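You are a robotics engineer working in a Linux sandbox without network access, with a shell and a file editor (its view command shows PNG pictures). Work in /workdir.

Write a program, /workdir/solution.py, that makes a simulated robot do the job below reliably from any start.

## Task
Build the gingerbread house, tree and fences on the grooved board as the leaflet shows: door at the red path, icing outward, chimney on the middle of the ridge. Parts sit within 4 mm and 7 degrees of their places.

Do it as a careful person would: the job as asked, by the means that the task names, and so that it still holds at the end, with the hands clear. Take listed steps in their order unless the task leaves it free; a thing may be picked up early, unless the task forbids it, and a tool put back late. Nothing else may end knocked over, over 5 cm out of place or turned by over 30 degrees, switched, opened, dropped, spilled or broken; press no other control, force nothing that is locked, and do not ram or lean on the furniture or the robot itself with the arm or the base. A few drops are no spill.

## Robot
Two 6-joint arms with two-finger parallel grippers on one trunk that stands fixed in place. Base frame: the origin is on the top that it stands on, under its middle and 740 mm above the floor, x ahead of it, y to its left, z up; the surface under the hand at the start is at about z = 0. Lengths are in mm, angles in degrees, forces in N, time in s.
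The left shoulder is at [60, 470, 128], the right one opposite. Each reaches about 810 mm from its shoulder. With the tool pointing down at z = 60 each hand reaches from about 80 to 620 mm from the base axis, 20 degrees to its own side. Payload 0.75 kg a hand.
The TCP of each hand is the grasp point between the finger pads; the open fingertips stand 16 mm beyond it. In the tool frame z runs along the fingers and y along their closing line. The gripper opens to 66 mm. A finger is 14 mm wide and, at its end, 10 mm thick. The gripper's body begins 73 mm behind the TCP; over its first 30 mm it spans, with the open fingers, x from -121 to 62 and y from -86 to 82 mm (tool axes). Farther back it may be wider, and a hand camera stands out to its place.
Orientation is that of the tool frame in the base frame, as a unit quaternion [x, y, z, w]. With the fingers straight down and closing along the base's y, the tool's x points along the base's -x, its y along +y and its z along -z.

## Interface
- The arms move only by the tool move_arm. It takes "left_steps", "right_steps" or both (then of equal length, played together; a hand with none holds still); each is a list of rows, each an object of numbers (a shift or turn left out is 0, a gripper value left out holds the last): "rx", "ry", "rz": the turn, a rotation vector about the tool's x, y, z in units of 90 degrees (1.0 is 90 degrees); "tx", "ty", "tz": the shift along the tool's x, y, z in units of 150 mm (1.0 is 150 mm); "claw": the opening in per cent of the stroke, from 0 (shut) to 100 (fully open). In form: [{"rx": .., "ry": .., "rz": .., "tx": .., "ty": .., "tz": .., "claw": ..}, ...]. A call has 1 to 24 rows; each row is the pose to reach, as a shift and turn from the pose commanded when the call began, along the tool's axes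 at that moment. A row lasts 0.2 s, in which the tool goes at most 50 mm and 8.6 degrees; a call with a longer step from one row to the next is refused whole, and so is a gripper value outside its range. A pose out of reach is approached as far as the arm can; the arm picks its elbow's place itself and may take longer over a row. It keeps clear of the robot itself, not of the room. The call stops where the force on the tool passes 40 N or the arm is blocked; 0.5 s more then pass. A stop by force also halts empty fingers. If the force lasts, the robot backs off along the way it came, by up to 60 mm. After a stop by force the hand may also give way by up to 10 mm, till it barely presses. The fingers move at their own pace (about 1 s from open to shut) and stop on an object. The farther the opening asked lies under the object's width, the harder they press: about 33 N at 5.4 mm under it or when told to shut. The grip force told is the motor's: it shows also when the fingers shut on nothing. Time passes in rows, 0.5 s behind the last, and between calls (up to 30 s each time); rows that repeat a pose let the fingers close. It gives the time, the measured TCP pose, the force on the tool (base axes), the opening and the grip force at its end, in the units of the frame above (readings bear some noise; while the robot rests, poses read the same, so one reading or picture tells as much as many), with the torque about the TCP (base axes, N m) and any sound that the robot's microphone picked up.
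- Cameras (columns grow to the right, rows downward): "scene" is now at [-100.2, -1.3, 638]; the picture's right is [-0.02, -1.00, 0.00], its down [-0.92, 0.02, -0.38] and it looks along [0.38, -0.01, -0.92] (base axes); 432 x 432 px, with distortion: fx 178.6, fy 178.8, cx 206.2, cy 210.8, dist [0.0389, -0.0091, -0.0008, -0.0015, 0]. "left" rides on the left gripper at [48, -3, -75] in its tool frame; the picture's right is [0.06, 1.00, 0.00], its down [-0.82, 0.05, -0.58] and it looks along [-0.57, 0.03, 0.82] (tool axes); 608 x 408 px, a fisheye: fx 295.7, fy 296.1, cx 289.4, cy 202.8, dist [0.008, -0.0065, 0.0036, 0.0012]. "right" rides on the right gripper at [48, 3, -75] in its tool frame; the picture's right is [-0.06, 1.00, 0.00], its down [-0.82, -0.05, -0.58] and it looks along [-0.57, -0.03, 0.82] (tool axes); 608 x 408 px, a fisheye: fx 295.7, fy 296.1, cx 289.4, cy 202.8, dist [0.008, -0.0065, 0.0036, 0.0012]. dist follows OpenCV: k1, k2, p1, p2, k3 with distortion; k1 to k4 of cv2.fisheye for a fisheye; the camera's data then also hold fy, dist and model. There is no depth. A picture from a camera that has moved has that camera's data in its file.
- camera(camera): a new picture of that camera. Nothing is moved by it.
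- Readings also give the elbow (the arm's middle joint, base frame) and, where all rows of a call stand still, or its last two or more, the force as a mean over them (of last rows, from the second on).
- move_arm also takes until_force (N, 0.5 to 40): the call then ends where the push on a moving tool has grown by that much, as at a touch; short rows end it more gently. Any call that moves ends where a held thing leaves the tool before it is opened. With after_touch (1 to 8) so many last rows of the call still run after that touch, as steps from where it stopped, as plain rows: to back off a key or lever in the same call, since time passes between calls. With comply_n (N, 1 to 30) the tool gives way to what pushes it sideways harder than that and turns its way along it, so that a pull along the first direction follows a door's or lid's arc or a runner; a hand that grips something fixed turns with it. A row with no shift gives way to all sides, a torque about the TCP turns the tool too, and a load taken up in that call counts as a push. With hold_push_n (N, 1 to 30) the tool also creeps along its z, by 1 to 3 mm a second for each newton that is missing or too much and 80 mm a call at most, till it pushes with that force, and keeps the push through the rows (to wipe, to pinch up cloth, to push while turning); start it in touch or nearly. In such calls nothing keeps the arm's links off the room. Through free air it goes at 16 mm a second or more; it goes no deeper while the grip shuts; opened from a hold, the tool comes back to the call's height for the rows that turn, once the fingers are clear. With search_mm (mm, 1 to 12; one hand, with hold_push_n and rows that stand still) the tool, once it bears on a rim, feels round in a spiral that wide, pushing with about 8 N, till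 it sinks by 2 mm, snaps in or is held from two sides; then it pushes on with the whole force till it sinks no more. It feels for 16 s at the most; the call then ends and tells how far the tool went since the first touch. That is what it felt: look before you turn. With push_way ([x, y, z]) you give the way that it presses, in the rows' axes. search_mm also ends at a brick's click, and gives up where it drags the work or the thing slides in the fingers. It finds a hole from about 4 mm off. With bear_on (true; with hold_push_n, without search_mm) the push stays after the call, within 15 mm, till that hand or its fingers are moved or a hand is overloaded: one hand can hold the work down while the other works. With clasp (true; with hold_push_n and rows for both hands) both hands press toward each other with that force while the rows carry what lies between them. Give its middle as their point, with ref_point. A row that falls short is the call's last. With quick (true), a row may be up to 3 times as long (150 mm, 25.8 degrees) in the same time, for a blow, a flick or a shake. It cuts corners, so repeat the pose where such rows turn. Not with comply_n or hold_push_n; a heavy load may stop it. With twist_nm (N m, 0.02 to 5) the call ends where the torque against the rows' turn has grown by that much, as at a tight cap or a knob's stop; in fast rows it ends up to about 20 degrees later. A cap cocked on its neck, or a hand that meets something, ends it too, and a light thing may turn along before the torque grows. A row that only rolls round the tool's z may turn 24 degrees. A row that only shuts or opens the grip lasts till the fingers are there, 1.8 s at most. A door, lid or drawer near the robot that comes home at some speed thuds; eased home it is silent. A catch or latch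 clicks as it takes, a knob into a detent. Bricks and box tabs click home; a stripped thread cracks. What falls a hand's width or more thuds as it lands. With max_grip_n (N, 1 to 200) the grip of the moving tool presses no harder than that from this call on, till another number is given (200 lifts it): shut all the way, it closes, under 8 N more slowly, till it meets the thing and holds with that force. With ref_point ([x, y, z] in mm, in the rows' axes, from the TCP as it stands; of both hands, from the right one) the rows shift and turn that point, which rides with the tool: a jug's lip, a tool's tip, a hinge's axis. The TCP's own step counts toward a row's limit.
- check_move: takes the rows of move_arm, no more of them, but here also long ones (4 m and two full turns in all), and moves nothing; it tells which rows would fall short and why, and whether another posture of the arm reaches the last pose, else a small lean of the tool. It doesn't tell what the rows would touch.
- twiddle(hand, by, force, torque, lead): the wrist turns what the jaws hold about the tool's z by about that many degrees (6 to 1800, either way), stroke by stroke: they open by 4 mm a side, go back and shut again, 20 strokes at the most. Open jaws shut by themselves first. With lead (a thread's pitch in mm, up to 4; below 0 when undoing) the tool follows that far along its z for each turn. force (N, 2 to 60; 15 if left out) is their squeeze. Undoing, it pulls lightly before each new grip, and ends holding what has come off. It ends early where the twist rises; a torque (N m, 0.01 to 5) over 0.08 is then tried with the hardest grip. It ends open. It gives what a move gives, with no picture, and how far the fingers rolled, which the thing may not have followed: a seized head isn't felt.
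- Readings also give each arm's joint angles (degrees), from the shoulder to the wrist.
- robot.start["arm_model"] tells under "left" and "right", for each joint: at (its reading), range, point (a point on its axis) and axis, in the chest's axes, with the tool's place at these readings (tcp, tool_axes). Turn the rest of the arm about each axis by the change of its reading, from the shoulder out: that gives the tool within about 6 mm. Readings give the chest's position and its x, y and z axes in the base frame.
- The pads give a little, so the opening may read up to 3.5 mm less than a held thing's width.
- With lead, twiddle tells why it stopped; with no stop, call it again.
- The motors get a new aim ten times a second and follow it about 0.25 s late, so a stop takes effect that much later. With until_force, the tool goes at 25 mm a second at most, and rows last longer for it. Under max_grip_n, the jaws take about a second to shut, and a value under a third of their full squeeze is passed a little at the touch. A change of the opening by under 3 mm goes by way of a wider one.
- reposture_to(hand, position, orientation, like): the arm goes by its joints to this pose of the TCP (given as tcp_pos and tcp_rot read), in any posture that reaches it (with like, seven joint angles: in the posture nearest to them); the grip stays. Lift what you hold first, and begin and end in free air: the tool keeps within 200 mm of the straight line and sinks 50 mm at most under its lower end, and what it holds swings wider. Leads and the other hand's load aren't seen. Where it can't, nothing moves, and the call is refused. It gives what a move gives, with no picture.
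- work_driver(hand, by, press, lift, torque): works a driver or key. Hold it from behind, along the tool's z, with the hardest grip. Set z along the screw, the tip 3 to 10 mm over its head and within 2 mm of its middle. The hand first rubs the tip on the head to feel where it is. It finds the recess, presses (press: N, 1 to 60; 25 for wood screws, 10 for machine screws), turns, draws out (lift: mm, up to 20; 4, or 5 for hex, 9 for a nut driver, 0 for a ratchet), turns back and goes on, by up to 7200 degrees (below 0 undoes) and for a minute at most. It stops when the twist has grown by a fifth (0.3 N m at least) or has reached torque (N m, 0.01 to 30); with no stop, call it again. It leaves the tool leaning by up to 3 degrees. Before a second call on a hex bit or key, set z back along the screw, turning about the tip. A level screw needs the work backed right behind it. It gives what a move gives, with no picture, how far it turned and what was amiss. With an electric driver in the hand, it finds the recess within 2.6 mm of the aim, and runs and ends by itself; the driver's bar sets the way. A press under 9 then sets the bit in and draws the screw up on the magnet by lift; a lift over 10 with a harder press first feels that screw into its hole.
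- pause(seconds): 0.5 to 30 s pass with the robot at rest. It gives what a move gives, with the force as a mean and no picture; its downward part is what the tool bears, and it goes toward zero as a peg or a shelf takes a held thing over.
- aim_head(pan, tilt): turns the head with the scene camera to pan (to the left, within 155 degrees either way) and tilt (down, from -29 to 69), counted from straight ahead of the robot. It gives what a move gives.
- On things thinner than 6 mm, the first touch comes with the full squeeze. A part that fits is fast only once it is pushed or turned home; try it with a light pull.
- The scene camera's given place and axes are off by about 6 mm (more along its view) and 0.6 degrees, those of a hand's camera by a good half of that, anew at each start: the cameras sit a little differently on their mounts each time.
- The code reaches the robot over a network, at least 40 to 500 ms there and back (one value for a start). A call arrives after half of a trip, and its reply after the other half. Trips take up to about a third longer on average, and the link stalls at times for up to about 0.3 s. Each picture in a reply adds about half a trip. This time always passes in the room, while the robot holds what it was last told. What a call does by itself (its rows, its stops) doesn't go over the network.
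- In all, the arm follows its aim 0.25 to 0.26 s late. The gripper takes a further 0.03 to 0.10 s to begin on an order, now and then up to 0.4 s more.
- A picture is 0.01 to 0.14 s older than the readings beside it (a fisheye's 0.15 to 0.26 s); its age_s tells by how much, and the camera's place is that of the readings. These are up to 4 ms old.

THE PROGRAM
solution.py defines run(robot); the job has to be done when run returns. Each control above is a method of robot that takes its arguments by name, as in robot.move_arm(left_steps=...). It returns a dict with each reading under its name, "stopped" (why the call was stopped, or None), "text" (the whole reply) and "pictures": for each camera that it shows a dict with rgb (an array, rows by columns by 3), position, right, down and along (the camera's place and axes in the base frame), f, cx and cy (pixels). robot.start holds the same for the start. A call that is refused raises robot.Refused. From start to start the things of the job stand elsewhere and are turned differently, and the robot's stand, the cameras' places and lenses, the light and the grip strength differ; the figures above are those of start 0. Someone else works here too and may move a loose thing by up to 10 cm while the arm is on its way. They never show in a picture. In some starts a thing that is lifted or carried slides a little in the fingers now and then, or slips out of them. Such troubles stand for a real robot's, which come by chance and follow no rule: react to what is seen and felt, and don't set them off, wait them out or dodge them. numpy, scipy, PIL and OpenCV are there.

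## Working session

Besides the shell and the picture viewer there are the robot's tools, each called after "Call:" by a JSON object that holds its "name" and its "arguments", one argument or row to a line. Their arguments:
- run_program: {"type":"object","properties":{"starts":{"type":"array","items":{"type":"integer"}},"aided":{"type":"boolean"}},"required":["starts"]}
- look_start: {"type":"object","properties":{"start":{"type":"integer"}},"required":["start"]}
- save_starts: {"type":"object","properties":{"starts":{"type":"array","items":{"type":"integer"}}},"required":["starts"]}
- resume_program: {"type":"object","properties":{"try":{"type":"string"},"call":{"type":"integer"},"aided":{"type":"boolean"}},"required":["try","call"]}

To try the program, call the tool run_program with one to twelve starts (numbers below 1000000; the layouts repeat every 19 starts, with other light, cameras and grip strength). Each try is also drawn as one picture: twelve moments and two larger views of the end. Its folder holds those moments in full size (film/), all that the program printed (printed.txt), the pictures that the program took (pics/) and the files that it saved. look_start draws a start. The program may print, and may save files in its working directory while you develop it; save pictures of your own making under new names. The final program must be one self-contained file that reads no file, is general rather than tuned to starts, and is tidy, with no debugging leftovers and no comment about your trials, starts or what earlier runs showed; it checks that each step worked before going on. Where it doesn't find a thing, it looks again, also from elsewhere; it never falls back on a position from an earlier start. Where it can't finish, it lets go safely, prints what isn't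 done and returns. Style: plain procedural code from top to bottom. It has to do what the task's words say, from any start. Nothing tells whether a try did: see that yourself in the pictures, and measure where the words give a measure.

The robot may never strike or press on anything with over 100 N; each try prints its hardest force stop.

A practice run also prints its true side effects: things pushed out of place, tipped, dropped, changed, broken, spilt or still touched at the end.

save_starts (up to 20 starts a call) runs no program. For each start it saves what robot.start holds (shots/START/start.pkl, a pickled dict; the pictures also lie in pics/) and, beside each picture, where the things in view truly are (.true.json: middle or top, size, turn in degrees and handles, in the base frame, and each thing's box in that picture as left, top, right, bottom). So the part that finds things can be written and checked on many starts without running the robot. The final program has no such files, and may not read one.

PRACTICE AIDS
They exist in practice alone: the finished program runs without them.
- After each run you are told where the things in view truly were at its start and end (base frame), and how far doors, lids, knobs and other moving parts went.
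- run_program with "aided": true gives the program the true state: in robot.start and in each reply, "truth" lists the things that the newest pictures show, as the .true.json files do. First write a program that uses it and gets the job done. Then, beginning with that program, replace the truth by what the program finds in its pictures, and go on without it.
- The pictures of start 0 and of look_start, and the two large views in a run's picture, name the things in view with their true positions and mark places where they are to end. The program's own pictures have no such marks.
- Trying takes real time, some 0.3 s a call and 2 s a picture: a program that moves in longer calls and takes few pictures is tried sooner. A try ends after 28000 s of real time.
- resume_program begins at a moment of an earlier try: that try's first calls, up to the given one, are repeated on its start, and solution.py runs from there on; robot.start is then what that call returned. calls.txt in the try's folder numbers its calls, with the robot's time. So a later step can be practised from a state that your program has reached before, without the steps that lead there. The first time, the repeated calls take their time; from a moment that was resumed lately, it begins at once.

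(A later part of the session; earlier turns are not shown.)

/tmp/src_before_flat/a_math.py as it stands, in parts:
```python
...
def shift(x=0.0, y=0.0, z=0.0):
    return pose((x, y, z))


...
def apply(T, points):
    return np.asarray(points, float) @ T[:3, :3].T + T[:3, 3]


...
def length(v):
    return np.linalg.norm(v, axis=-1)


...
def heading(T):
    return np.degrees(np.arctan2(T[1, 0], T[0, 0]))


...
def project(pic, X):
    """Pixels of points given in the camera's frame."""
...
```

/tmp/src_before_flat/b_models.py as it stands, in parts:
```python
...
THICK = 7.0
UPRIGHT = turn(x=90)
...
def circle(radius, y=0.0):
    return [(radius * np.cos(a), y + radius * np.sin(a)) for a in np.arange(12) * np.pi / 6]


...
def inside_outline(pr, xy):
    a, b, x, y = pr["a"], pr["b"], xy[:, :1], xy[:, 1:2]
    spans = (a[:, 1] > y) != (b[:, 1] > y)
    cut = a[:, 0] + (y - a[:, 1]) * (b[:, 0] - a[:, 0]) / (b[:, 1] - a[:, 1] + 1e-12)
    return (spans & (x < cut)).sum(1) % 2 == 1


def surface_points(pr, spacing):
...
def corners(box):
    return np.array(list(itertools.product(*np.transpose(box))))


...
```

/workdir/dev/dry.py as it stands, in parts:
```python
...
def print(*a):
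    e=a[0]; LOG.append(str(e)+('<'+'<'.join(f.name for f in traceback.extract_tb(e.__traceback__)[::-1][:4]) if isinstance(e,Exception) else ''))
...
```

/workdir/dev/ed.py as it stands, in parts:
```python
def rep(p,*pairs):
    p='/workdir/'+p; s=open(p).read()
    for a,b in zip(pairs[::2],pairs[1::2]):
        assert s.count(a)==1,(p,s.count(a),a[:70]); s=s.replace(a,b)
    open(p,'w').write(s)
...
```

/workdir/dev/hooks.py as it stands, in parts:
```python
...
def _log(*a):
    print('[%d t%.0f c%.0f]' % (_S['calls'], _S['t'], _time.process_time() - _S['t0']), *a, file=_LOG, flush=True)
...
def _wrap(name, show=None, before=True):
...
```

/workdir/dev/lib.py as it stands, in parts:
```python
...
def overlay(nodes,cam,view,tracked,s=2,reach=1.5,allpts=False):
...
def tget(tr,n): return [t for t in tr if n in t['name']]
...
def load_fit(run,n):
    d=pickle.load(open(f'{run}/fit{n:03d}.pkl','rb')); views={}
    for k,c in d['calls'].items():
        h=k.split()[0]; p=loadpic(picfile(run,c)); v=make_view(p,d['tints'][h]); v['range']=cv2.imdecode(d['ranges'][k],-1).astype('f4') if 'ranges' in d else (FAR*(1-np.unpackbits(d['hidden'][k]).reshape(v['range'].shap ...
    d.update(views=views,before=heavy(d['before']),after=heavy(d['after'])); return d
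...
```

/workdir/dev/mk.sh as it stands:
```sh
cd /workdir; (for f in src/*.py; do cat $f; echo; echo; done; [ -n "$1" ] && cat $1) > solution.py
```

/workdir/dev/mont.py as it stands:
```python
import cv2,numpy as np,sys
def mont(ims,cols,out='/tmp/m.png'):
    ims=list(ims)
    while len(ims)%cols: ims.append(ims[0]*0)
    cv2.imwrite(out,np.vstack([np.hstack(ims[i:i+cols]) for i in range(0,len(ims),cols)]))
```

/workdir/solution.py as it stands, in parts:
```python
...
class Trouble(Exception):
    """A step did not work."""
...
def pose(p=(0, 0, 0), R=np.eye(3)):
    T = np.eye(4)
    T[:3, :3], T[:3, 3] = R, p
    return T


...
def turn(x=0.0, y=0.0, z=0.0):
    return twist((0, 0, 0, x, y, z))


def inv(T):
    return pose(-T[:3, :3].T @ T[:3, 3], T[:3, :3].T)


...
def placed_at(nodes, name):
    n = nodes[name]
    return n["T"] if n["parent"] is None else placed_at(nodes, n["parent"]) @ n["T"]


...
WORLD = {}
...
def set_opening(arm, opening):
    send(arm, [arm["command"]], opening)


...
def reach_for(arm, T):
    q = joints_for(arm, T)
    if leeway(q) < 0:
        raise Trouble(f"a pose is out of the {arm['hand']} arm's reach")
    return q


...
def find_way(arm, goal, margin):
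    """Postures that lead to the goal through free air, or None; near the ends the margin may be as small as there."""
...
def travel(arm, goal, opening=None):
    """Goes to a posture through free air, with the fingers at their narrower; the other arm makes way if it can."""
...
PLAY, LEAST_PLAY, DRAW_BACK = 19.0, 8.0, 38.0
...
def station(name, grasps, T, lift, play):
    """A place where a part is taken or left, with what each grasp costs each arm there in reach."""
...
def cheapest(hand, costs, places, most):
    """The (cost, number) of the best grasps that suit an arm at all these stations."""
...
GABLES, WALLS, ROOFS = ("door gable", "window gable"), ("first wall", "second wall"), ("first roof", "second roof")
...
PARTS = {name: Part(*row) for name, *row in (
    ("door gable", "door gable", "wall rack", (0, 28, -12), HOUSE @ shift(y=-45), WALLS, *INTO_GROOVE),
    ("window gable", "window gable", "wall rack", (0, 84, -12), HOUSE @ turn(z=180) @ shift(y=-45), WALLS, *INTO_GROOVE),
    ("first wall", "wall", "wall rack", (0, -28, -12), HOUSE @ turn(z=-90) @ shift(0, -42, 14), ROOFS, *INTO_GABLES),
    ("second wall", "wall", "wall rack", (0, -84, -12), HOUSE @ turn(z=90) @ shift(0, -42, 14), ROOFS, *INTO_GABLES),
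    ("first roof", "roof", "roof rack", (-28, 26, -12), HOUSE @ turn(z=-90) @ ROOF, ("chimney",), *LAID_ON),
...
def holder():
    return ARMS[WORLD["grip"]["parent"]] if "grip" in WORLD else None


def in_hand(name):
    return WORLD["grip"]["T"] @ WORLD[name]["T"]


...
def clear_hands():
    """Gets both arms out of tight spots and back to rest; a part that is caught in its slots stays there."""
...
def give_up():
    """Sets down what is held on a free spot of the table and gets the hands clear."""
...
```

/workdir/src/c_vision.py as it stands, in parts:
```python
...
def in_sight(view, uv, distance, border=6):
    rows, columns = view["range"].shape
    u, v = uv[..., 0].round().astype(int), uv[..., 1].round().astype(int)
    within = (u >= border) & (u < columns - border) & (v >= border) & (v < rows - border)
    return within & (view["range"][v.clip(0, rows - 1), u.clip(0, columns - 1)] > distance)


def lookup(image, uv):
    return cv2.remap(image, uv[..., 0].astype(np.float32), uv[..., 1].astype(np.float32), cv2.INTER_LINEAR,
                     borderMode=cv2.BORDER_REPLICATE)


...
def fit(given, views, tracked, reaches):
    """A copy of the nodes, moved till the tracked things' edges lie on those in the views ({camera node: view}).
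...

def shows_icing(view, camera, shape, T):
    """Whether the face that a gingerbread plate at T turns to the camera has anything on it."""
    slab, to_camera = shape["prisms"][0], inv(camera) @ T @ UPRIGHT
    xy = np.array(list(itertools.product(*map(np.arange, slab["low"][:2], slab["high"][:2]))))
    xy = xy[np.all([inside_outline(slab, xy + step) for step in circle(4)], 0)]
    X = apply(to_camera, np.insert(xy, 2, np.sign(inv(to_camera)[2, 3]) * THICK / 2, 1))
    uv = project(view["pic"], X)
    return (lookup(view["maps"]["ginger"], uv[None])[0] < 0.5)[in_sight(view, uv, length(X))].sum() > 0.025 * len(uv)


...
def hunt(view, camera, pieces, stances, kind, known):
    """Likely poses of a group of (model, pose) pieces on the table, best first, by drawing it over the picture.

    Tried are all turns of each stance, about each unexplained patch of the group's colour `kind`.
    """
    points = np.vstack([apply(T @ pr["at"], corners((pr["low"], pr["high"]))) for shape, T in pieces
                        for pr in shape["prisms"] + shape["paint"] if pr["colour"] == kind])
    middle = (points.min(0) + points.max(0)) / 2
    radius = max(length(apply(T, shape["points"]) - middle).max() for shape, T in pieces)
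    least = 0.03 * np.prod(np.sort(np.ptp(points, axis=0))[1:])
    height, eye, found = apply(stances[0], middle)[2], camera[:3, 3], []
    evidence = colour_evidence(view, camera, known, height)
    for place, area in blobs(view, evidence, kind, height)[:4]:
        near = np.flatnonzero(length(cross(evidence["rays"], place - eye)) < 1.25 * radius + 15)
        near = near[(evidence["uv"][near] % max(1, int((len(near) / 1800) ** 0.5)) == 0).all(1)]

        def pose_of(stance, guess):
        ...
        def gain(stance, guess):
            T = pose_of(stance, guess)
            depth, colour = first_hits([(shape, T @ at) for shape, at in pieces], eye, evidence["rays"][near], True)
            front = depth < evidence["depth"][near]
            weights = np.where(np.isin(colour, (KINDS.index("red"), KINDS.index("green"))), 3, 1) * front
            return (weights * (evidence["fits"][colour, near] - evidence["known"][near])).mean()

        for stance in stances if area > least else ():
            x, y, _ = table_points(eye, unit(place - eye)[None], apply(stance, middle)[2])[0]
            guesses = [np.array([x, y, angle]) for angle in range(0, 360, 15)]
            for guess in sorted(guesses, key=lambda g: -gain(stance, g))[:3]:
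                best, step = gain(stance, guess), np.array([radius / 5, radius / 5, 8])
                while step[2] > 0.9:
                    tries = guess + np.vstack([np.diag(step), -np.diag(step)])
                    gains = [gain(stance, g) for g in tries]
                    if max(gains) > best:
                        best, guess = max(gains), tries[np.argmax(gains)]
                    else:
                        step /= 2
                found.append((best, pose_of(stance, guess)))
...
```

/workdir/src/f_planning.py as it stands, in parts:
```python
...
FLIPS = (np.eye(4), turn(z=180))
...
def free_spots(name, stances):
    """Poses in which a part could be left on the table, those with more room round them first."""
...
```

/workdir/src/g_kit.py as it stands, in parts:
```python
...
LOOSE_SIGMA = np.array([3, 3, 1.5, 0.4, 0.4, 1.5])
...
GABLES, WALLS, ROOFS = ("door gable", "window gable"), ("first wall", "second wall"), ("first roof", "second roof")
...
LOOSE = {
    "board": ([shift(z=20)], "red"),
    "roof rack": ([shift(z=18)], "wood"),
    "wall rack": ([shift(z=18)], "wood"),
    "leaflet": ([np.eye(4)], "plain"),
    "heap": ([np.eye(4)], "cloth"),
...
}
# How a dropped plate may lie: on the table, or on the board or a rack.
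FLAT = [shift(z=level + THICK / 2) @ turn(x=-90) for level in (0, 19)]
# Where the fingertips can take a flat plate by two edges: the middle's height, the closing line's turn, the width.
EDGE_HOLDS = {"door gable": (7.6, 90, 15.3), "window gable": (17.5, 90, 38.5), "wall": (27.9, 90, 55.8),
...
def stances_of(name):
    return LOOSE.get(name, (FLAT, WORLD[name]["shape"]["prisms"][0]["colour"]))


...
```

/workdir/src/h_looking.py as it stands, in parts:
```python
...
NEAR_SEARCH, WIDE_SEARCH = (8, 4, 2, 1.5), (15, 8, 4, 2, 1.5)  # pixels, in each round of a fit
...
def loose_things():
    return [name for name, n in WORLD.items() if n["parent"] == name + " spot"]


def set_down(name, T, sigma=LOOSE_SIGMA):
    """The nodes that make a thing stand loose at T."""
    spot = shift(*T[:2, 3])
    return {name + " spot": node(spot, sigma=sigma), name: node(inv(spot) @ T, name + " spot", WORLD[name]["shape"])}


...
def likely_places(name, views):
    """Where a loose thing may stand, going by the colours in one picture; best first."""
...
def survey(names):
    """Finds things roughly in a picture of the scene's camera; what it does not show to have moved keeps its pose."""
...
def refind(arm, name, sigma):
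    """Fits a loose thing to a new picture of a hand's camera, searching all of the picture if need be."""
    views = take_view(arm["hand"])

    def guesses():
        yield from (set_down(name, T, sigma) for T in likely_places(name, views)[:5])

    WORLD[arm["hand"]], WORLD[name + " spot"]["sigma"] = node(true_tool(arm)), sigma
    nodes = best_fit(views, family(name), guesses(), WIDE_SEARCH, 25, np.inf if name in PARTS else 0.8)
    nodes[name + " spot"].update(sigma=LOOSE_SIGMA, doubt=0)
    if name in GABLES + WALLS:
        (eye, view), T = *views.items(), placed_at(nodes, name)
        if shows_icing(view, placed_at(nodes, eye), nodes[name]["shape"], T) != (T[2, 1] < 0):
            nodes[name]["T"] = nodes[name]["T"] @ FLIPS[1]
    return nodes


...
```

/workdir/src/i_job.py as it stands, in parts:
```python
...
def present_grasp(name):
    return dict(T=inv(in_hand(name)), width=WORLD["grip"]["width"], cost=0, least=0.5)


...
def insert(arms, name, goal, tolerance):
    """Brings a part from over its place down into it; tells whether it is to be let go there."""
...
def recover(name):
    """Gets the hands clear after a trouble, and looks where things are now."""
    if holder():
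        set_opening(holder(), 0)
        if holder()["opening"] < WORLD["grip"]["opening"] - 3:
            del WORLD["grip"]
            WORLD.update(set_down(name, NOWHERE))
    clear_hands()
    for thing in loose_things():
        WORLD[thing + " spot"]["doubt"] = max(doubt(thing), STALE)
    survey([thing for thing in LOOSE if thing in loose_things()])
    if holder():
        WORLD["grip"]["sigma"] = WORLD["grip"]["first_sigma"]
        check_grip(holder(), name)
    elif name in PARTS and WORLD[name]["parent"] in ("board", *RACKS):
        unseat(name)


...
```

```bash
cd /workdir && cat > dev/x_drop.py <<'E'
# dev only: drops parts on purpose
_DROP={'door gable':'A','window gable':'A','first wall':'A','second wall':'B','first roof':'A','second roof':'B','chimney':'A','lower tree':'A','upper tree':'A','first fence':'A','second fence':'C'}
def _drop(arm,name):
    _log('DROP',name,_DROP.pop(name),placed_at(WORLD,name)[:3,3]); set_opening(arm,60); set_opening(arm,0); raise Trouble('dropped on purpose')
_pick0,_enter0,_persist0=pick,enter,persist
def pick(arm,name,grasp):
    _pick0(arm,name,grasp)
    if _DROP.get(name)=='B': _drop(arm,name)
    if _DROP.get(name)=='A':
        st=turn(x=25)@pose(R=placed_at(WORLD,name)[:3,:3]); st[2,3]=45
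        for T in free_spots(name,[st]):
            if T[0,3]>230 and cheapest(arm['hand'],np.zeros(1),[station(name,[present_grasp(name)],T,30,PLAY)],1):
                q=reach_for(arm,T@inv(in_hand(name)))
                if find_way(arm,q,11): travel(arm,q); _drop(arm,name)
def enter(arms,name,*a):
    if _DROP.get(name)=='C': _drop(arms[0],name)
    return _enter0(arms,name,*a)
ATTEMPTS=4
def persist(step,name):
    try: return _persist0(step,name)
    except Trouble:
        if name in GABLES or name not in PARTS: raise
        _log('SKIP',name); clear_hands()
        if holder(): give_up()
        WORLD[name]['done']=True
for _n in ('seek','set_aside'): _wrap(_n)
_wrap('shows_icing',lambda r,*a:r,False)
E
cat dev/hooks.py dev/x_drop.py > /tmp/h.py; sh dev/mk.sh /tmp/h.py; python3 -c "
exec(open('/workdir/solution.py').read().replace(\"open('log.txt', 'w')\",\"open('/tmp/log.txt','w')\"))"; cat /tmp/dry2.log | cut -c1-200 | tail -n +4
```

```text
(no output)
```

Call:
{"name": "run_program", "arguments": {
  "starts": [171,185],
  "aided": true
}}

```text
start 171: the program ran to its end; ended at 959 s after 222 calls; force stops 0; side effects: none; picture: runs/029_start171/film.png
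truly, at the start (base frame, mm): grooved white board middle [268.0, -4.0, 10.0], turned -92.0 degrees; gingerbread gable with the door middle [286.0, 284.0, 76.0], turned -82.0 degrees; gingerbread gable with the window middle [342.0, 292.0, 76.0], turned -82.0 degrees; gingerbread side wall middle [175.0, 268.0, 34.0], turned -82.0 degrees; gingerbread roof panel middle [299.0, -256.0, 53.0], turned -90.0 degrees; gingerbread fence middle [198.0, -234.0, 31.0], turned -90.0 degrees; gingerbread side wall middle [231.0, 276.0, 34.0], turned -82.0 degrees; gingerbread roof panel middle [361.0, -257.0, 53.0], turned -90.0 degrees; gingerbread fence middle [197.0, -334.0, 31.0], turned -90.0 degrees; lower half of the tree middle [248.0, -234.0, 41.0], turned -90.0 degrees; upper half of the tree middle [247.0, -334.0, 53.0], turned -90.0 degrees; gingerbread chimney middle [355.0, -421.0, 12.0], turned -152.0 degrees; green staff t-shirt middle [507.0, 143.0, 44.0]; wall rack middle [258.0, 280.0, 9.0], turned -82.0 degrees; roof rack middle [282.0, -284.0, 9.0], turned -90.0 degrees; gingerbread house leaflet middle [548.0, -319.0, 133.0], turned -91.0 degrees
truly, at the end (base frame, mm): grooved white board middle [268.0, -4.0, 10.0], turned -92.0 degrees; gingerbread gable with the door middle [470.0, 515.0, 70.0], turned -81.0 degrees; gingerbread gable with the window middle [342.0, 292.0, 76.0], turned -82.0 degrees; gingerbread side wall middle [175.0, 268.0, 34.0], turned -82.0 degrees; gingerbread roof panel middle [299.0, -256.0, 53.0], turned -90.0 degrees; gingerbread fence middle [198.0, -234.0, 31.0], turned -90.0 degrees; gingerbread side wall middle [231.0, 276.0, 34.0], turned -82.0 degrees; gingerbread roof panel middle [361.0, -257.0, 53.0],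 turned -90.0 degrees; gingerbread fence middle [197.0, -334.0, 31.0], turned -90.0 degrees; lower half of the tree middle [248.0, -234.0, 41.0], turned -90.0 degrees; upper half of the tree middle [247.0, -334.0, 53.0], turned -90.0 degrees; gingerbread chimney middle [355.0, -421.0, 12.0], turned -152.0 degrees; roof rack middle [282.0, -284.0, 9.0], turned -90.0 degrees; wall rack middle [258.0, 280.0, 9.0], turned -82.0 degrees; gingerbread house leaflet middle [548.0, -319.0, 133.0], turned -91.0 degrees; green staff t-shirt middle [507.0, 143.0, 44.0]
Not done: door gable, window gable, first wall, second wall, first roof, second roof, chimney, lower tree, upper tree, first fence, second fence

start 185: the program ran to its end; ended at 908 s after 226 calls; force stops 0; side effects: none; picture: runs/029_start185/film.png
truly, at the start (base frame, mm): grooved white board middle [334.0, -37.0, 10.0], turned 7.0 degrees; gingerbread gable with the door middle [388.0, 268.0, 76.0], turned -72.0 degrees; gingerbread gable with the window middle [441.0, 285.0, 76.0], turned -72.0 degrees; gingerbread side wall middle [281.0, 232.0, 34.0], turned -72.0 degrees; gingerbread roof panel middle [387.0, -262.0, 53.0], turned -90.0 degrees; gingerbread fence middle [286.0, -240.0, 31.0], turned -90.0 degrees; gingerbread side wall middle [335.0, 250.0, 34.0], turned -72.0 degrees; gingerbread roof panel middle [449.0, -262.0, 53.0], turned -90.0 degrees; gingerbread fence middle [286.0, -340.0, 31.0], turned -90.0 degrees; lower half of the tree middle [336.0, -240.0, 41.0], turned -90.0 degrees; upper half of the tree middle [336.0, -340.0, 53.0], turned -90.0 degrees; gingerbread chimney middle [457.0, -444.0, 27.0], turned -44.0 degrees; wall rack middle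 [361.0, 259.0, 9.0], turned -72.0 degrees; roof rack middle [370.0, -290.0, 9.0], turned -90.0 degrees; green staff t-shirt middle [607.0, 143.0, 44.0]; gingerbread house leaflet middle [638.0, -247.0, 133.0], turned -88.0 degrees
truly, at the end (base frame, mm): grooved white board middle [334.0, -37.0, 10.0], turned 7.0 degrees; gingerbread gable with the door middle [258.0, 510.0, 4.0], turned -70.0 degrees; gingerbread gable with the window middle [441.0, 285.0, 76.0], turned -72.0 degrees; gingerbread side wall middle [282.0, 232.0, 34.0], turned -72.0 degrees; gingerbread roof panel middle [387.0, -262.0, 53.0], turned -90.0 degrees; gingerbread fence middle [286.0, -240.0, 31.0], turned -90.0 degrees; gingerbread side wall middle [335.0, 250.0, 34.0], turned -72.0 degrees; gingerbread roof panel middle [449.0, -262.0, 53.0], turned -90.0 degrees; gingerbread fence middle [286.0, -340.0, 31.0], turned -90.0 degrees; lower half of the tree middle [336.0, -240.0, 41.0], turned -90.0 degrees; upper half of the tree middle [336.0, -340.0, 53.0], turned -90.0 degrees; gingerbread chimney middle [457.0, -444.0, 27.0], turned -44.0 degrees; roof rack middle [370.0, -290.0, 9.0], turned -90.0 degrees; wall rack middle [361.0, 259.0, 9.0], turned -72.0 degrees
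Not done: door gable, window gable, first wall, second wall, first roof, second roof, chimney, lower tree, upper tree, first fence, second fence
```

```bash
cd /workdir; for s in 171 185; do echo == $s; awk '/DROP/{f=1} f' runs/029_start$s/log.txt | grep -v 'viewpoints\|settle' | sed -e 's/ t[0-9]* c[0-9]*\] */] /' -e 's/  */ /g' | cut -c1-170 | head -42; done; cat /tmp/dry2.log | cut -c1-200 | tail -n +4
```

```text
== 171
[73] DROP door gable A [470. 528.1 43.9]
[74] set_opening left -> 60.0 reads 60.0
[75] set_opening left -> 0.0 reads 0.2
[75] PRINT dropped on purpose _drop < pick < carry_on < carry_on < build_in < persist
[75] recover door gable
[76] set_opening left -> 0.0 reads 0.2
[77] set_opening left -> 8.2 reads 7.9
[77] retreat left
[78] retreat right
[81] survey -> board [265. -4.] -92 roof rack [ 278. -284.] -91 wall rack [259. 279.] -82 leaflet [ 548. -330.] -89 heap [508. 145.] -2 chimney [476. 591.] -14
[81] find board
[81] look_closely board
[83] fit#20 OK x1 r bo 260/280 | board spot[ 0.8 -0.1 0.4 -0.1 0. 0. ]
[83] seek door gable
[83] check_on door gable
[87] set_opening left -> 66.0 reads 66.2
[88] fit#21 FAIL x6 l doga 0/210 bo 180/185 | board spot[-1.4 0.7 -0.6 0.1 0.3 -0.1]
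[90] fit#22 FAIL x6 l doga 0/164 bo 154/156 | board spot[-1.6 -0.3 -0.4 -0.1 0.1 -0.1]
[93] fit#23 FAIL x6 l doga 0/193 bo 99/109 | board spot[-0. -0.1 -0.3 0. -0.1 -0. ]
[93] find wall rack
[93] look_closely wall rack
[95] fit#24 OK x1 l wara 126/140 wiga 137/157 fiwa 94/97 sewa 98/102 | wall rack spot[-0.6 -0.6 -0.2 -0.2 0.2 0.2]
[95] check_on door gable
[98] fit#25 FAIL x6 l doga 27/127 wara 57/57 wiga 48/56 fiwa 60/71 sewa 57/58 | wall rack spot[-0.3 1.1 -0.3 0. -0. -0.1] door gable[ 1.8 0.7 -2.2 -3.1 -2. -1.1]
[102] fit#26 FAIL x6 l doga 6/88 wara 51/56 wiga 91/94 fiwa 27/28 sewa 41/42 | wall rack spot[ 0.4 -0.2 0.3 -0.1 -0. -0. ] door gable[ 0.3 0.5 -3. -1.5 -0. 0. ]
[106] fit#27 FAIL x6 l doga 15/142 wara 57/57 wiga 68/71 fiwa 51/59 sewa 30/36 | wall rack spot[ 0.1 1.4 -0.5 0.1 0. 0.1] door gable[ 2.2 -1.1 -2.1 -4.7 0.7 0.8]
[106] find door gable
[108] survey -> door gable [0. 0.] 0
[108] look_closely door gable
[110] fit#28 FAIL x1 r doga 0/89 | 
[110] TROUBLE in look_closely door gable : the pictures don't show the door gable where it should be
[110] look_closely door gable
[113] fit#29 FAIL x1 l doga 0/120 | 
[113] TROUBLE in look_closely door gable : the pictures don't show the door gable where it should be
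[113] look_closely door gable
[115] fit#30 FAIL x5 l doga 0/242 | 
[115] TROUBLE in look_closely door gable : the pictures don't show the door gable where it should be
[115] look_closely door gable
[118] fit#31 FAIL x1 r doga 0/23 | 
[118] TROUBLE in look_closely door gable : the pictures don't show the door gable where it should be
[118] look_closely door gable
[121] fit#32 FAIL x1 l doga 0/47 | 
== 185
[73] DROP door gable A [320.2 529.4 45. ]
[74] set_opening left -> 60.0 reads 60.4
[75] set_opening left -> 0.0 reads 0.0
[75] PRINT dropped on purpose _drop < pick < carry_on < carry_on < build_in < persist
[75] recover door gable
[76] set_opening left -> 0.0 reads 0.0
[77] set_opening left -> 8.0 reads 8.0
[77] retreat left
[78] retreat right
[81] survey -> board [336. -32.] 7 roof rack [ 373. -286.] -90 wall rack [361. 264.] -72 leaflet [ 640. -254.] -86 heap [610. 149.] -4 chimney [258. 491.] -134
[81] find board
[81] look_closely board
[83] fit#20 OK x1 r bo 307/333 | board spot[ 0.6 0.4 0.3 0.3 0.1 -0.1]
[83] seek door gable
[83] check_on door gable
[86] fit#21 FAIL x6 r doga 0/167 bo 101/108 | board spot[ 0.2 -0.4 0.7 0.3 -0.1 0.1]
[88] fit#22 FAIL x6 r doga 0/201 bo 141/142 | board spot[ 0.6 -0.7 0.1 0.2 -0.1 -0. ]
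[91] fit#23 FAIL x6 r doga 0/191 bo 193/196 | board spot[-0.9 0.6 0.7 0.2 0.1 0.2]
[91] find wall rack
[91] look_closely wall rack
[95] set_opening left -> 66.0 reads 66.0
[96] fit#24 OK x1 l wara 104/104 wiga 118/138 fiwa 82/100 sewa 68/82 | wall rack spot[ 0.5 0.1 -0.8 0.1 0. 0.1]
[96] check_on door gable
[98] fit#25 FAIL x6 l doga 19/151 wara 54/54 wiga 60/68 fiwa 88/104 sewa 39/39 | wall rack spot[-0.2 -0.4 -1.6 -0. 0.1 0.2] door gable[-0.6 -1.6 -0.5 -0.2 0.1 -0.3]
[100] fit#26 FAIL x6 l doga 9/118 wara 41/43 wiga 86/105 fiwa 91/98 sewa 67/71 | wall rack spot[-0.4 -0.5 -0.8 -0.1 0.1 -0.2] door gable[ 0.5 -1.1 -1.2 -1.6 1.4 0.7]
[103] fit#27 FAIL x6 l doga 6/97 wara 69/71 wiga 84/89 fiwa 20/23 sewa 39/40 | wall rack spot[-0.4 -0.9 -1.7 0. 0.1 -0.2] door gable[-0.1 0.2 -1.6 -0.8 -0.9 -1.2]
[103] find door gable
[106] survey -> door gable [236. 556.] -127
[106] look_closely door gable
[108] fit#28 FAIL x4 l doga 41/250 | door gable spot[-4. -2.4 -2.5 0.3 -0.1 0.7]
[108] TROUBLE in look_closely door gable : the pictures don't show the door gable where it should be
[108] look_closely door gable
[111] fit#29 FAIL x1 r doga 0/90 | 
[111] TROUBLE in look_closely door gable : the pictures don't show the door gable where it should be
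[111] look_closely door gable
[114] fit#30 FAIL x1 r doga 0/58 | 
[114] TROUBLE in look_closely door gable : the pictures don't show the door gable where it should be
[114] look_closely door gable
[118] fit#31 FAIL x5 l doga 1/224 | door gable spot[ 0. 0.8 0. 0. -0. 0.1]
[118] TROUBLE in look_closely door gable : the pictures don't show the door gable where it should be
[118] look_closely door gable
[121] fit#32 FAIL x1 r doga 0/179 | 
30 S[457  93] bo[202 -36  20]-73 ch[ 333 -464    0]-177 ok H2 178s []
31 S[557 143] bo[279  -9  20]-30 ch[ 447 -449    0]-112 ok H0 130s []
32 S[607  93] bo[307 -45  20]24 ch[ 433 -499   18]-15 ok H1 157s []
33 S[607  93] bo[364 -73  20]-23 ch[ 399 -478    0]-135 ok H3 146s []
34 S[457  93] bo[222 -54  20]158 ch[ 288 -493    0]-1 FAIL second fence Trouble('giving up after 6 attempts') H3 232s [('no grasp brings the second fence to its place<plan_carry<carry_on<build_in<pers
35 S[457  93] bo[224 -73  20]-9 ch[ 244 -486   11]-94 ok H3 202s [('no grasp brings the chimney to its place<plan_carry<carry_on<build_in<persist', 1)]
36 S[507  93] bo[220 -64  20]-24 ch[ 397 -472   18]-173 ok H2 168s []
37 S[457 143] bo[223  -9  20]-106 ch[ 376 -439    0]-35 ok H2 165s []
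38 S[507  93] bo[260 -28  20]48 ch[ 330 -455   18]-141 ok H1 100s []
```

```bash
cd /workdir && rm -f /tmp/m.png && cat > /tmp/r.py <<'E'
exec(open('/workdir/dev/lib.py').read())
r='runs/029_start185'; name='door gable'
d=load_fit(r,28); WORLD.update(d['before']); (eye,v),=d['views'].items()
t=time.time(); P=likely_places(name,d['views']); print(time.time()-t)
ims=[overlay(WORLD,eye,v,[name],s=1,allpts=True)]
for T in P[:5]:
    N=fit({**WORLD,**set_down(name,T,2*LOOSE_SIGMA)},d['views'],[name],WIDE_SEARCH); print(T[:3,3],heading(T),N[name]['matched'],N[name]['shown'])
ims.append(overlay({**WORLD,**set_down(name,P[0])},eye,v,[name],s=1,allpts=True))
print(tget(d['truth'],'door'))
cv2.imwrite('/tmp/m.png',np.hstack(ims))
E
python3 /tmp/r.py
```

```text
4.399858236312866
[229.92 550.79   3.5 ] -126.0 57 243
[234.11 543.65  22.5 ] -130.0 56 251
[227.26 537.84  22.5 ] -123.99999999999997 59 250
[{'name': 'gingerbread gable with the door', 'centre': [258.0, 510.0, 4.0], 'size': [144.0, 7.0, 139.0], 'yaw': -70.0, 'tilt': 90, 'foot_top_z': [0.0, 7.0]}]
```

View /tmp/m.png

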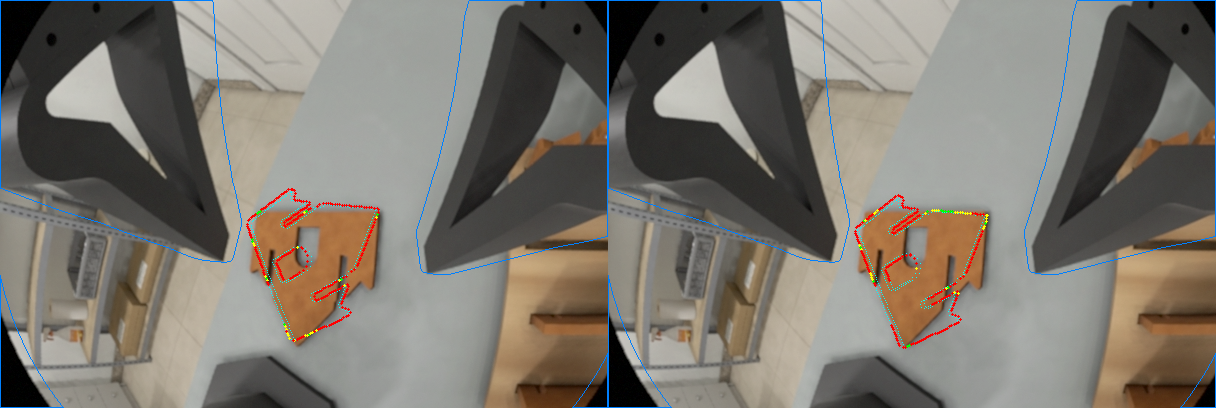

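```bash
cd /workdir && python3 - <<'E'
exec(open('dev/ed.py').read())
rep('src/c_vision.py',
'''    points = np.vstack([apply(T @ pr["at"], corners((pr["low"], pr["high"]))) for shape, T in pieces
                        for pr in shape["prisms"] + shape["paint"] if pr["colour"] == kind])
    middle = (points.min(0) + points.max(0)) / 2
''','''    points = np.vstack([apply(T, surface_points(pr, 4)) for shape, T in pieces
                        for pr in shape["prisms"] + shape["paint"] if pr["colour"] == kind])
    middle = points.mean(0)
''',
'''            guesses = [np.array([x, y, angle]) for angle in range(0, 360, 15)]
            for guess in sorted(guesses, key=lambda g: -gain(stance, g))[:3]:
''','''            guesses = np.array([(x, y, angle) for angle in range(0, 360, 15)])
            first = np.array([gain(stance, guess) for guess in guesses])
            peaks = first >= np.maximum(np.roll(first, 1), np.roll(first, -1))
            for guess in guesses[list({*np.argsort(-first)[:3], *np.argsort(-first - peaks)[:3]})]:
''',
'''def shows_icing(view, camera, shape, T):
    """Whether the face that a gingerbread plate at T turns to the camera has anything on it."""
    slab, to_camera = shape["prisms"][0], inv(camera) @ T @ UPRIGHT
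    xy = np.array(list(itertools.product(*map(np.arange, slab["low"][:2], slab["high"][:2]))))
    xy = xy[np.all([inside_outline(slab, xy + step) for step in circle(4)], 0)]
    X = apply(to_camera, np.insert(xy, 2, np.sign(inv(to_camera)[2, 3]) * THICK / 2, 1))
    uv = project(view["pic"], X)
    return (lookup(view["maps"]["ginger"], uv[None])[0] < 0.5)[in_sight(view, uv, length(X))].sum() > 0.025 * len(uv)
''','''def is_reversed(view, camera, shape, T):
    """Whether a gingerbread plate at T shows icing on what should be its back, or none on its front."""
    slab, to_camera = shape["prisms"][0], inv(camera) @ T @ UPRIGHT
    xy = np.array(list(itertools.product(*map(np.arange, slab["low"][:2], slab["high"][:2]))))
    xy, side = xy[np.all([inside_outline(slab, xy + step) for step in circle(4)], 0)], np.sign(inv(to_camera)[2, 3])
    X = apply(to_camera, np.insert(xy, 2, side * THICK / 2, 1))
    uv = project(view["pic"], X)
    iced = (lookup(view["maps"]["ginger"], uv[None])[0] < 0.5) & in_sight(view, uv, length(X))
    return (iced.mean() > 0.025) != (side > 0)
''')
rep('src/h_looking.py',
'''    if name in GABLES + WALLS:
        (eye, view), T = *views.items(), placed_at(nodes, name)
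        if shows_icing(view, placed_at(nodes, eye), nodes[name]["shape"], T) != (T[2, 1] < 0):
            nodes[name]["T"] = nodes[name]["T"] @ FLIPS[1]
''','''    for eye, view in views.items():
        if name in GABLES + WALLS and is_reversed(view, placed_at(nodes, eye), nodes[name]["shape"], placed_at(nodes, name)):
            nodes[name]["T"] = nodes[name]["T"] @ FLIPS[1]
''')
rep('src/g_kit.py',
'''# How a dropped plate may lie: on the table, or on the board or a rack.
FLAT = [shift(z=level + THICK / 2) @ turn(x=-90) for level in (0, 19)]
''','''# How a dropped plate may come to rest: flat on the table, flat on the board or a rack, or upright.
DROPPED = [shift(z=THICK / 2) @ turn(x=-90), shift(z=19 + THICK / 2) @ turn(x=-90), np.eye(4)]
''','(FLAT, WORLD','(DROPPED, WORLD')
rep('src/i_job.py','survey([thing for thing in LOOSE if thing in loose_things()])','survey([thing for thing in LOOSE if thing not in PARTS])')
rep('dev/x_drop.py',"'shows_icing'","'is_reversed'","if T[0,3]>230 and","if T[0,3]>200 and abs(T[1,3])<470 and")
E
sed -i 's/FLAT\[0\]/DROPPED[0]/' /tmp/fl.py; cat > /tmp/r.py <<'E'
exec(open('/workdir/dev/lib.py').read())
name='door gable'
for r,n in (('runs/029_start185',28),('runs/029_start185',31),('runs/029_start171',30)):
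    d=load_fit(r,n); WORLD.update(d['before']); (eye,v),=d['views'].items()
    t=time.time(); P=likely_places(name,d['views']); print(r,time.time()-t,[(t['centre'],t['yaw']) for t in tget(d['truth'],'door')])
    for T in P[:5]:
        N=fit({**WORLD,**set_down(name,T,2*LOOSE_SIGMA)},d['views'],[name],WIDE_SEARCH); T=placed_at(N,name); print('  ',apply(T,N[name]['shape']['box'].mean(0)),round(heading(T)),N[name]['matched'],N[name]['shown'],is_reversed(v,placed_at(N,eye),N[name]['shape'],T))
E
python3 /tmp/r.py; ls runs/018*/view* runs/019*/view* runs/020*/view* 2>/dev/null | wc -l; ls dev
```

```text
runs/029_start185 4.982846260070801 [([258.0, 510.0, 4.0], -70.0)]
   [254.98 518.02  -1.02] 110 183 241 True
   [254.27 512.92  11.02] 110 112 242 False
   [276.04 540.6    3.77] -14 40 256 False
   [289.13 508.7    2.85] -127 32 250 False
   [276.9  535.45  20.93] -10 33 259 False
runs/029_start185 4.472604274749756 [([258.0, 510.0, 4.0], -70.0)]
   [254.92 522.55  -2.32] 110 155 190 True
   [254.8  504.23  23.67] 110 80 186 False
   [274.36 539.42   5.92] -18 64 221 False
   [286.5  508.13   4.7 ] -122 55 181 False
   [288.47 492.33  17.59] -121 58 171 False
runs/029_start171 4.698192596435547 [([470.0, 515.0, 70.0], -81.0)]
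   [521.69 518.07  22.57] -82 77 156 False
   [536.76 518.95   4.78] -83 83 165 False
   [491.63 498.18  23.7 ] 165 18 109 False
   [494.84 528.44  22.12] 45 41 143 False
   [503.39 525.14   3.86] 58 22 143 False
93
base0.py
base1.py
bench.py
benchshow.py
brief.sh
check.py
drift.py
dry.py
drych.py
ed.py
ev.sh
exp10.py
exp18.py
exp7.py
exp8.py
fake.py
fitstat.py
geo.py
hist.py
hist2.py
hooks.py
kin.py
lean.py
lib.py
mk.sh
mont.py
plans.py
resume.py
see.py
shape.py
span.sh
vec.py
watchtest.py
x_drop.py
x_nudge.py
x_press.py
x_stop.py
```

```bash
cd /workdir; pkill -f dry.py; ls; ls src dev; wc -l src/*.py; cat dev/mk.sh; cat dev/hooks.py; cat dev/x_drop.py; tail -5 /tmp/dry2.log
```

```text
dev
pics
runs
shots
solution.py
src
start0
dev:
base0.py
base1.py
bench.py
benchshow.py
brief.sh
check.py
drift.py
dry.py
drych.py
ed.py
ev.sh
exp10.py
exp18.py
exp7.py
exp8.py
fake.py
fitstat.py
geo.py
hist.py
hist2.py
hooks.py
kin.py
lean.py
lib.py
mk.sh
mont.py
plans.py
resume.py
see.py
shape.py
span.sh
vec.py
watchtest.py
x_drop.py
x_nudge.py
x_press.py
x_stop.py

src:
a_math.py
b_models.py
c_vision.py
d_arms.py
e_motion.py
f_planning.py
g_kit.py
h_looking.py
i_job.py
   118 src/a_math.py
   207 src/b_models.py
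   347 src/c_vision.py
   107 src/d_arms.py
   162 src/e_motion.py
   416 src/f_planning.py
    62 src/g_kit.py
   221 src/h_looking.py
   525 src/i_job.py
  2165 total
cd /workdir; (for f in src/*.py; do cat $f; echo; echo; done; [ -n "$1" ] && cat $1) > solution.py
# ---- development logging (not part of the final program)
import time as _time, pickle as _pickle, os as _os, traceback as _tb
_LOG = open('log.txt', 'w'); _S = dict(t=0.0, n=0, calls=0, truth=None, t0=_time.process_time())
np.set_printoptions(suppress=True, linewidth=200, precision=1)
def _log(*a):
    print('[%d t%.0f c%.0f]' % (_S['calls'], _S['t'], _time.process_time() - _S['t0']), *a, file=_LOG, flush=True)
def _light(nodes):
    return {k: {**{a: b for a, b in n.items() if a != 'shape'}, 'shape': next((m for m, s in MODELS.items() if s is n['shape']), None)} for k, n in nodes.items()}
class _Robot:
    def __init__(s, r): s.r, s.start, s.Refused = r, r.start, r.Refused
    def __getattr__(s, k):
        def call(**kw):
            rep = getattr(s.r, k)(**kw); _S['calls'] += 1; _S['t'] = rep.get('t', _S['t'])
            if k == 'camera': _S.setdefault('pics', []).append(_S['calls'])
            if rep.get('truth'): _S['truth'] = rep['truth']; _S.setdefault('truths', []).append((_S['calls'], rep['truth']))
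            if rep.get('stopped'): _log('STOPPED', rep['stopped'], '|', rep['text'][:300].replace('\n', ' '))
            elif k != 'camera':
                extra = [l for l in rep['text'].split('\n') if any(w in l.lower() for w in ('sound', 'thud', 'short', 'crack', 'click', 'slid', 'slip'))]
                if extra:
                    _log('TEXT', extra); _pickle.dump(dict(kw=kw, rep={a: b for a, b in rep.items() if a != 'pictures'}, arms={h: {k: v for k, v in x.items() if k not in ('robot', 'lens')} for h, x in ARMS.items()}), open('text%04d.pkl' % _S['calls'], 'wb'))
            return rep
        return call
def _wrap(name, show=None, before=True):
    f = globals()[name]
    def g(*a, **k):
        args = ' '.join(x['hand'] if isinstance(x, dict) and 'side' in x else x for x in a if isinstance(x, str) or isinstance(x, dict) and 'side' in x)
        if before: _log(name, args)
        try: r = f(*a, **k)
        except Trouble as e:
            if not getattr(e, 'logged', 0): _log('TROUBLE in', name, args, ':', e); e.logged = 1
            raise
        if show: _log(' ', name, args, '->', show(r, *a))
        return r
    globals()[name] = g
_best_fit, _fit = best_fit, fit
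def fit(*a, **k):
    r = _fit(*a, **k); _S.setdefault('fits', []).append(r); return r
def best_fit(views, tracked, *a, **k):
    _S['n'] += 1; _S['fits'] = []; r = None
    try:
        r = _best_fit(views, tracked, *a, **k); return r
    finally:
        n = r or _S['fits'][0]
        moved = {k: untwist(inv(WORLD[k]['T']) @ n[k]['T']) for k in n if k in WORLD and (k in ('grip', 'left', 'right') or k.endswith('spot') or k == tracked[0])}
        _log('  fit#%d' % _S['n'], 'OK' if r else 'FAIL', 'x%d' % len(_S['fits']), '+'.join(v[0] for v in views), ' '.join('%s %d/%d' % (''.join(w[:2] for w in k.split()), n[k]['matched'], n[k]['shown']) for k in tracked),
             '|', ' '.join('%s%s' % (k, v) for k, v in moved.items() if abs(v).max() > 0.05))
        _pickle.dump(dict(before=_light(WORLD), after=_light(n), tracked=tracked, truth=_S['truth'], calls=dict(zip(views, _S['pics'][-len(views):])),
                          ranges={k: cv2.imencode('.png', v['range'].astype('u2'))[1] for k, v in views.items()}, tints={h: a['tint'] for h, a in ARMS.items()}), open('fit%03d.pkl' % _S['n'], 'wb'))
for _n in ('pick', 'hand_over', 'place', 'look_closely', 'calibrate', 'let_go', 'retreat', 'recover', 'find', 'check_on', 'check_grip', 'inspect', 'give_up', 'unseat', 'press_home'):
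    if _n in globals(): _wrap(_n)
_wrap('survey', lambda r, names: ' '.join('%s %s %.0f' % (n, placed_at(WORLD, n)[:2, 3].round(), heading(placed_at(WORLD, n))) for n in names), False)
_wrap('adjust', lambda r, *a: 'misfit %.2f board %s %.1f' % (r[1], r[0][:2, 3], heading(r[0])), False)
_mis = misplacement
def misplacement(n):
    r = _mis(n); s = '%s %.1f mm %.1f deg %s drift %s' % (n, *r, offset_of(n), untwist(inv(placed_at(WORLD, 'board') @ nearest_goal(n)) @ aim_of(n, nearest_goal(n)))[:3])
    if s != _S.get('mis'): _log('  misplacement', s)
    _S['mis'] = s
    return r
_wrap('viewpoints', lambda r, *a: [(round(float(e), 2), round(float(c), 1)) for e, c, q in r[:3]], False)
_wrap('plan_carry', lambda r, *a: '%s cost %.1f %s tcp %s z %s' % (r['hand'], r['cost'], 'goal' if 'goal' in r else 'relay', r['grasp']['T'][:3, 3], r['grasp']['T'][:3, 2]), False)
_settle = settle
def settle(*a):
    c = _S['calls']; r = _settle(*a)
    if _S['calls'] > c: _log('    settle %.1f in %d' % (r, _S['calls'] - c))
    return r
_rock = rock
def rock(arm): _S['rocks'] = _S.get('rocks', 0) + 1; _rock(arm)
_wrap('sink', lambda r, arm, n, T, *a: '%s %s rocks %d' % (r, untwist(inv(T @ in_hand(n)) @ true_tool(arm) @ in_hand(n)), _S.pop('rocks', 0)), False)
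_wrap('watch_place', lambda r, *a: len(r), False)
_wrap('set_opening', lambda r, arm, o: '%.1f reads %.1f' % (o, arm['opening']), False)
def print(*a, _p=print, **k):
    if 'file' in k: return _p(*a, **k)
    _log('PRINT', *a, *([' < '.join(f.name for f in _tb.extract_tb(a[0].__traceback__)[::-1] if f.name not in ('g', 'call', '_answer'))] if isinstance(a[0], Exception) else []))
    if not isinstance(a[0], Exception): _p(*a)
_carry_on = carry_on
def carry_on(name, *a):
    _pickle.dump(dict(world=_light(WORLD), arms={h: {k: v for k, v in x.items() if k not in ('robot', 'lens')} for h, x in ARMS.items()}, calls=_S['calls']), open('state%04d.pkl' % _S['calls'], 'wb'))
    return _carry_on(name, *a)
_run = run
def run(robot):
    try: _run(_Robot(robot)); _S['r'] = robot.camera(camera='scene'); _S.setdefault('truths', []).append((_S['calls'] + 1, _S['r'].get('truth')))
    except Exception as e:
        _log('CRASH', repr(e), ' < '.join('%s:%d' % (f.name, f.lineno) for f in _tb.extract_tb(e.__traceback__)[::-1] if f.name != 'g')); print('CRASH', repr(e))
        _pickle.dump(dict(world=_light(WORLD), arms={h: {k: v for k, v in x.items() if k not in ('robot', 'lens')} for h, x in ARMS.items()}, calls=_S['calls']), open('state_end.pkl', 'wb'))
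    _log('END', *(a['errors'][:6] for h, a in ARMS.items())); _pickle.dump(_S.get('truths'), open('truths.pkl', 'wb'))
# dev only: drops parts on purpose
_DROP={'door gable':'A','window gable':'A','first wall':'A','second wall':'B','first roof':'A','second roof':'B','chimney':'A','lower tree':'A','upper tree':'A','first fence':'A','second fence':'C'}
def _drop(arm,name):
    _log('DROP',name,_DROP.pop(name),placed_at(WORLD,name)[:3,3]); set_opening(arm,60); set_opening(arm,0); raise Trouble('dropped on purpose')
_pick0,_enter0,_persist0=pick,enter,persist
def pick(arm,name,grasp):
    _pick0(arm,name,grasp)
    if _DROP.get(name)=='B': _drop(arm,name)
    if _DROP.get(name)=='A':
        st=turn(x=25)@pose(R=placed_at(WORLD,name)[:3,:3]); st[2,3]=45
        for T in free_spots(name,[st]):
            if T[0,3]>200 and abs(T[1,3])<470 and cheapest(arm['hand'],np.zeros(1),[station(name,[present_grasp(name)],T,30,PLAY)],1):
                q=reach_for(arm,T@inv(in_hand(name)))
                if find_way(arm,q,11): travel(arm,q); _drop(arm,name)
def enter(arms,name,*a):
    if _DROP.get(name)=='C': _drop(arms[0],name)
    return _enter0(arms,name,*a)
ATTEMPTS=4
def persist(step,name):
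    try: return _persist0(step,name)
    except Trouble:
        if name in GABLES or name not in PARTS: raise
        _log('SKIP',name); clear_hands()
        if holder(): give_up()
        WORLD[name]['done']=True
for _n in ('seek','set_aside'): _wrap(_n)
_wrap('is_reversed',lambda r,*a:r,False)
35 S[457  93] bo[224 -73  20]-9 ch[ 244 -486   11]-94 ok H3 202s [('no grasp brings the chimney to its place<plan_carry<carry_on<build_in<persist', 1)]
36 S[507  93] bo[220 -64  20]-24 ch[ 397 -472   18]-173 ok H2 168s []
37 S[457 143] bo[223  -9  20]-106 ch[ 376 -439    0]-35 ok H2 165s []
38 S[507  93] bo[260 -28  20]48 ch[ 330 -455   18]-141 ok H1 100s []
39 S[607 143] bo[344  23  20]35 ch[ 418 -471    0]-118 ok H26 200s [('the upper tree does not get to its place<build_in<persist', 1)]
```

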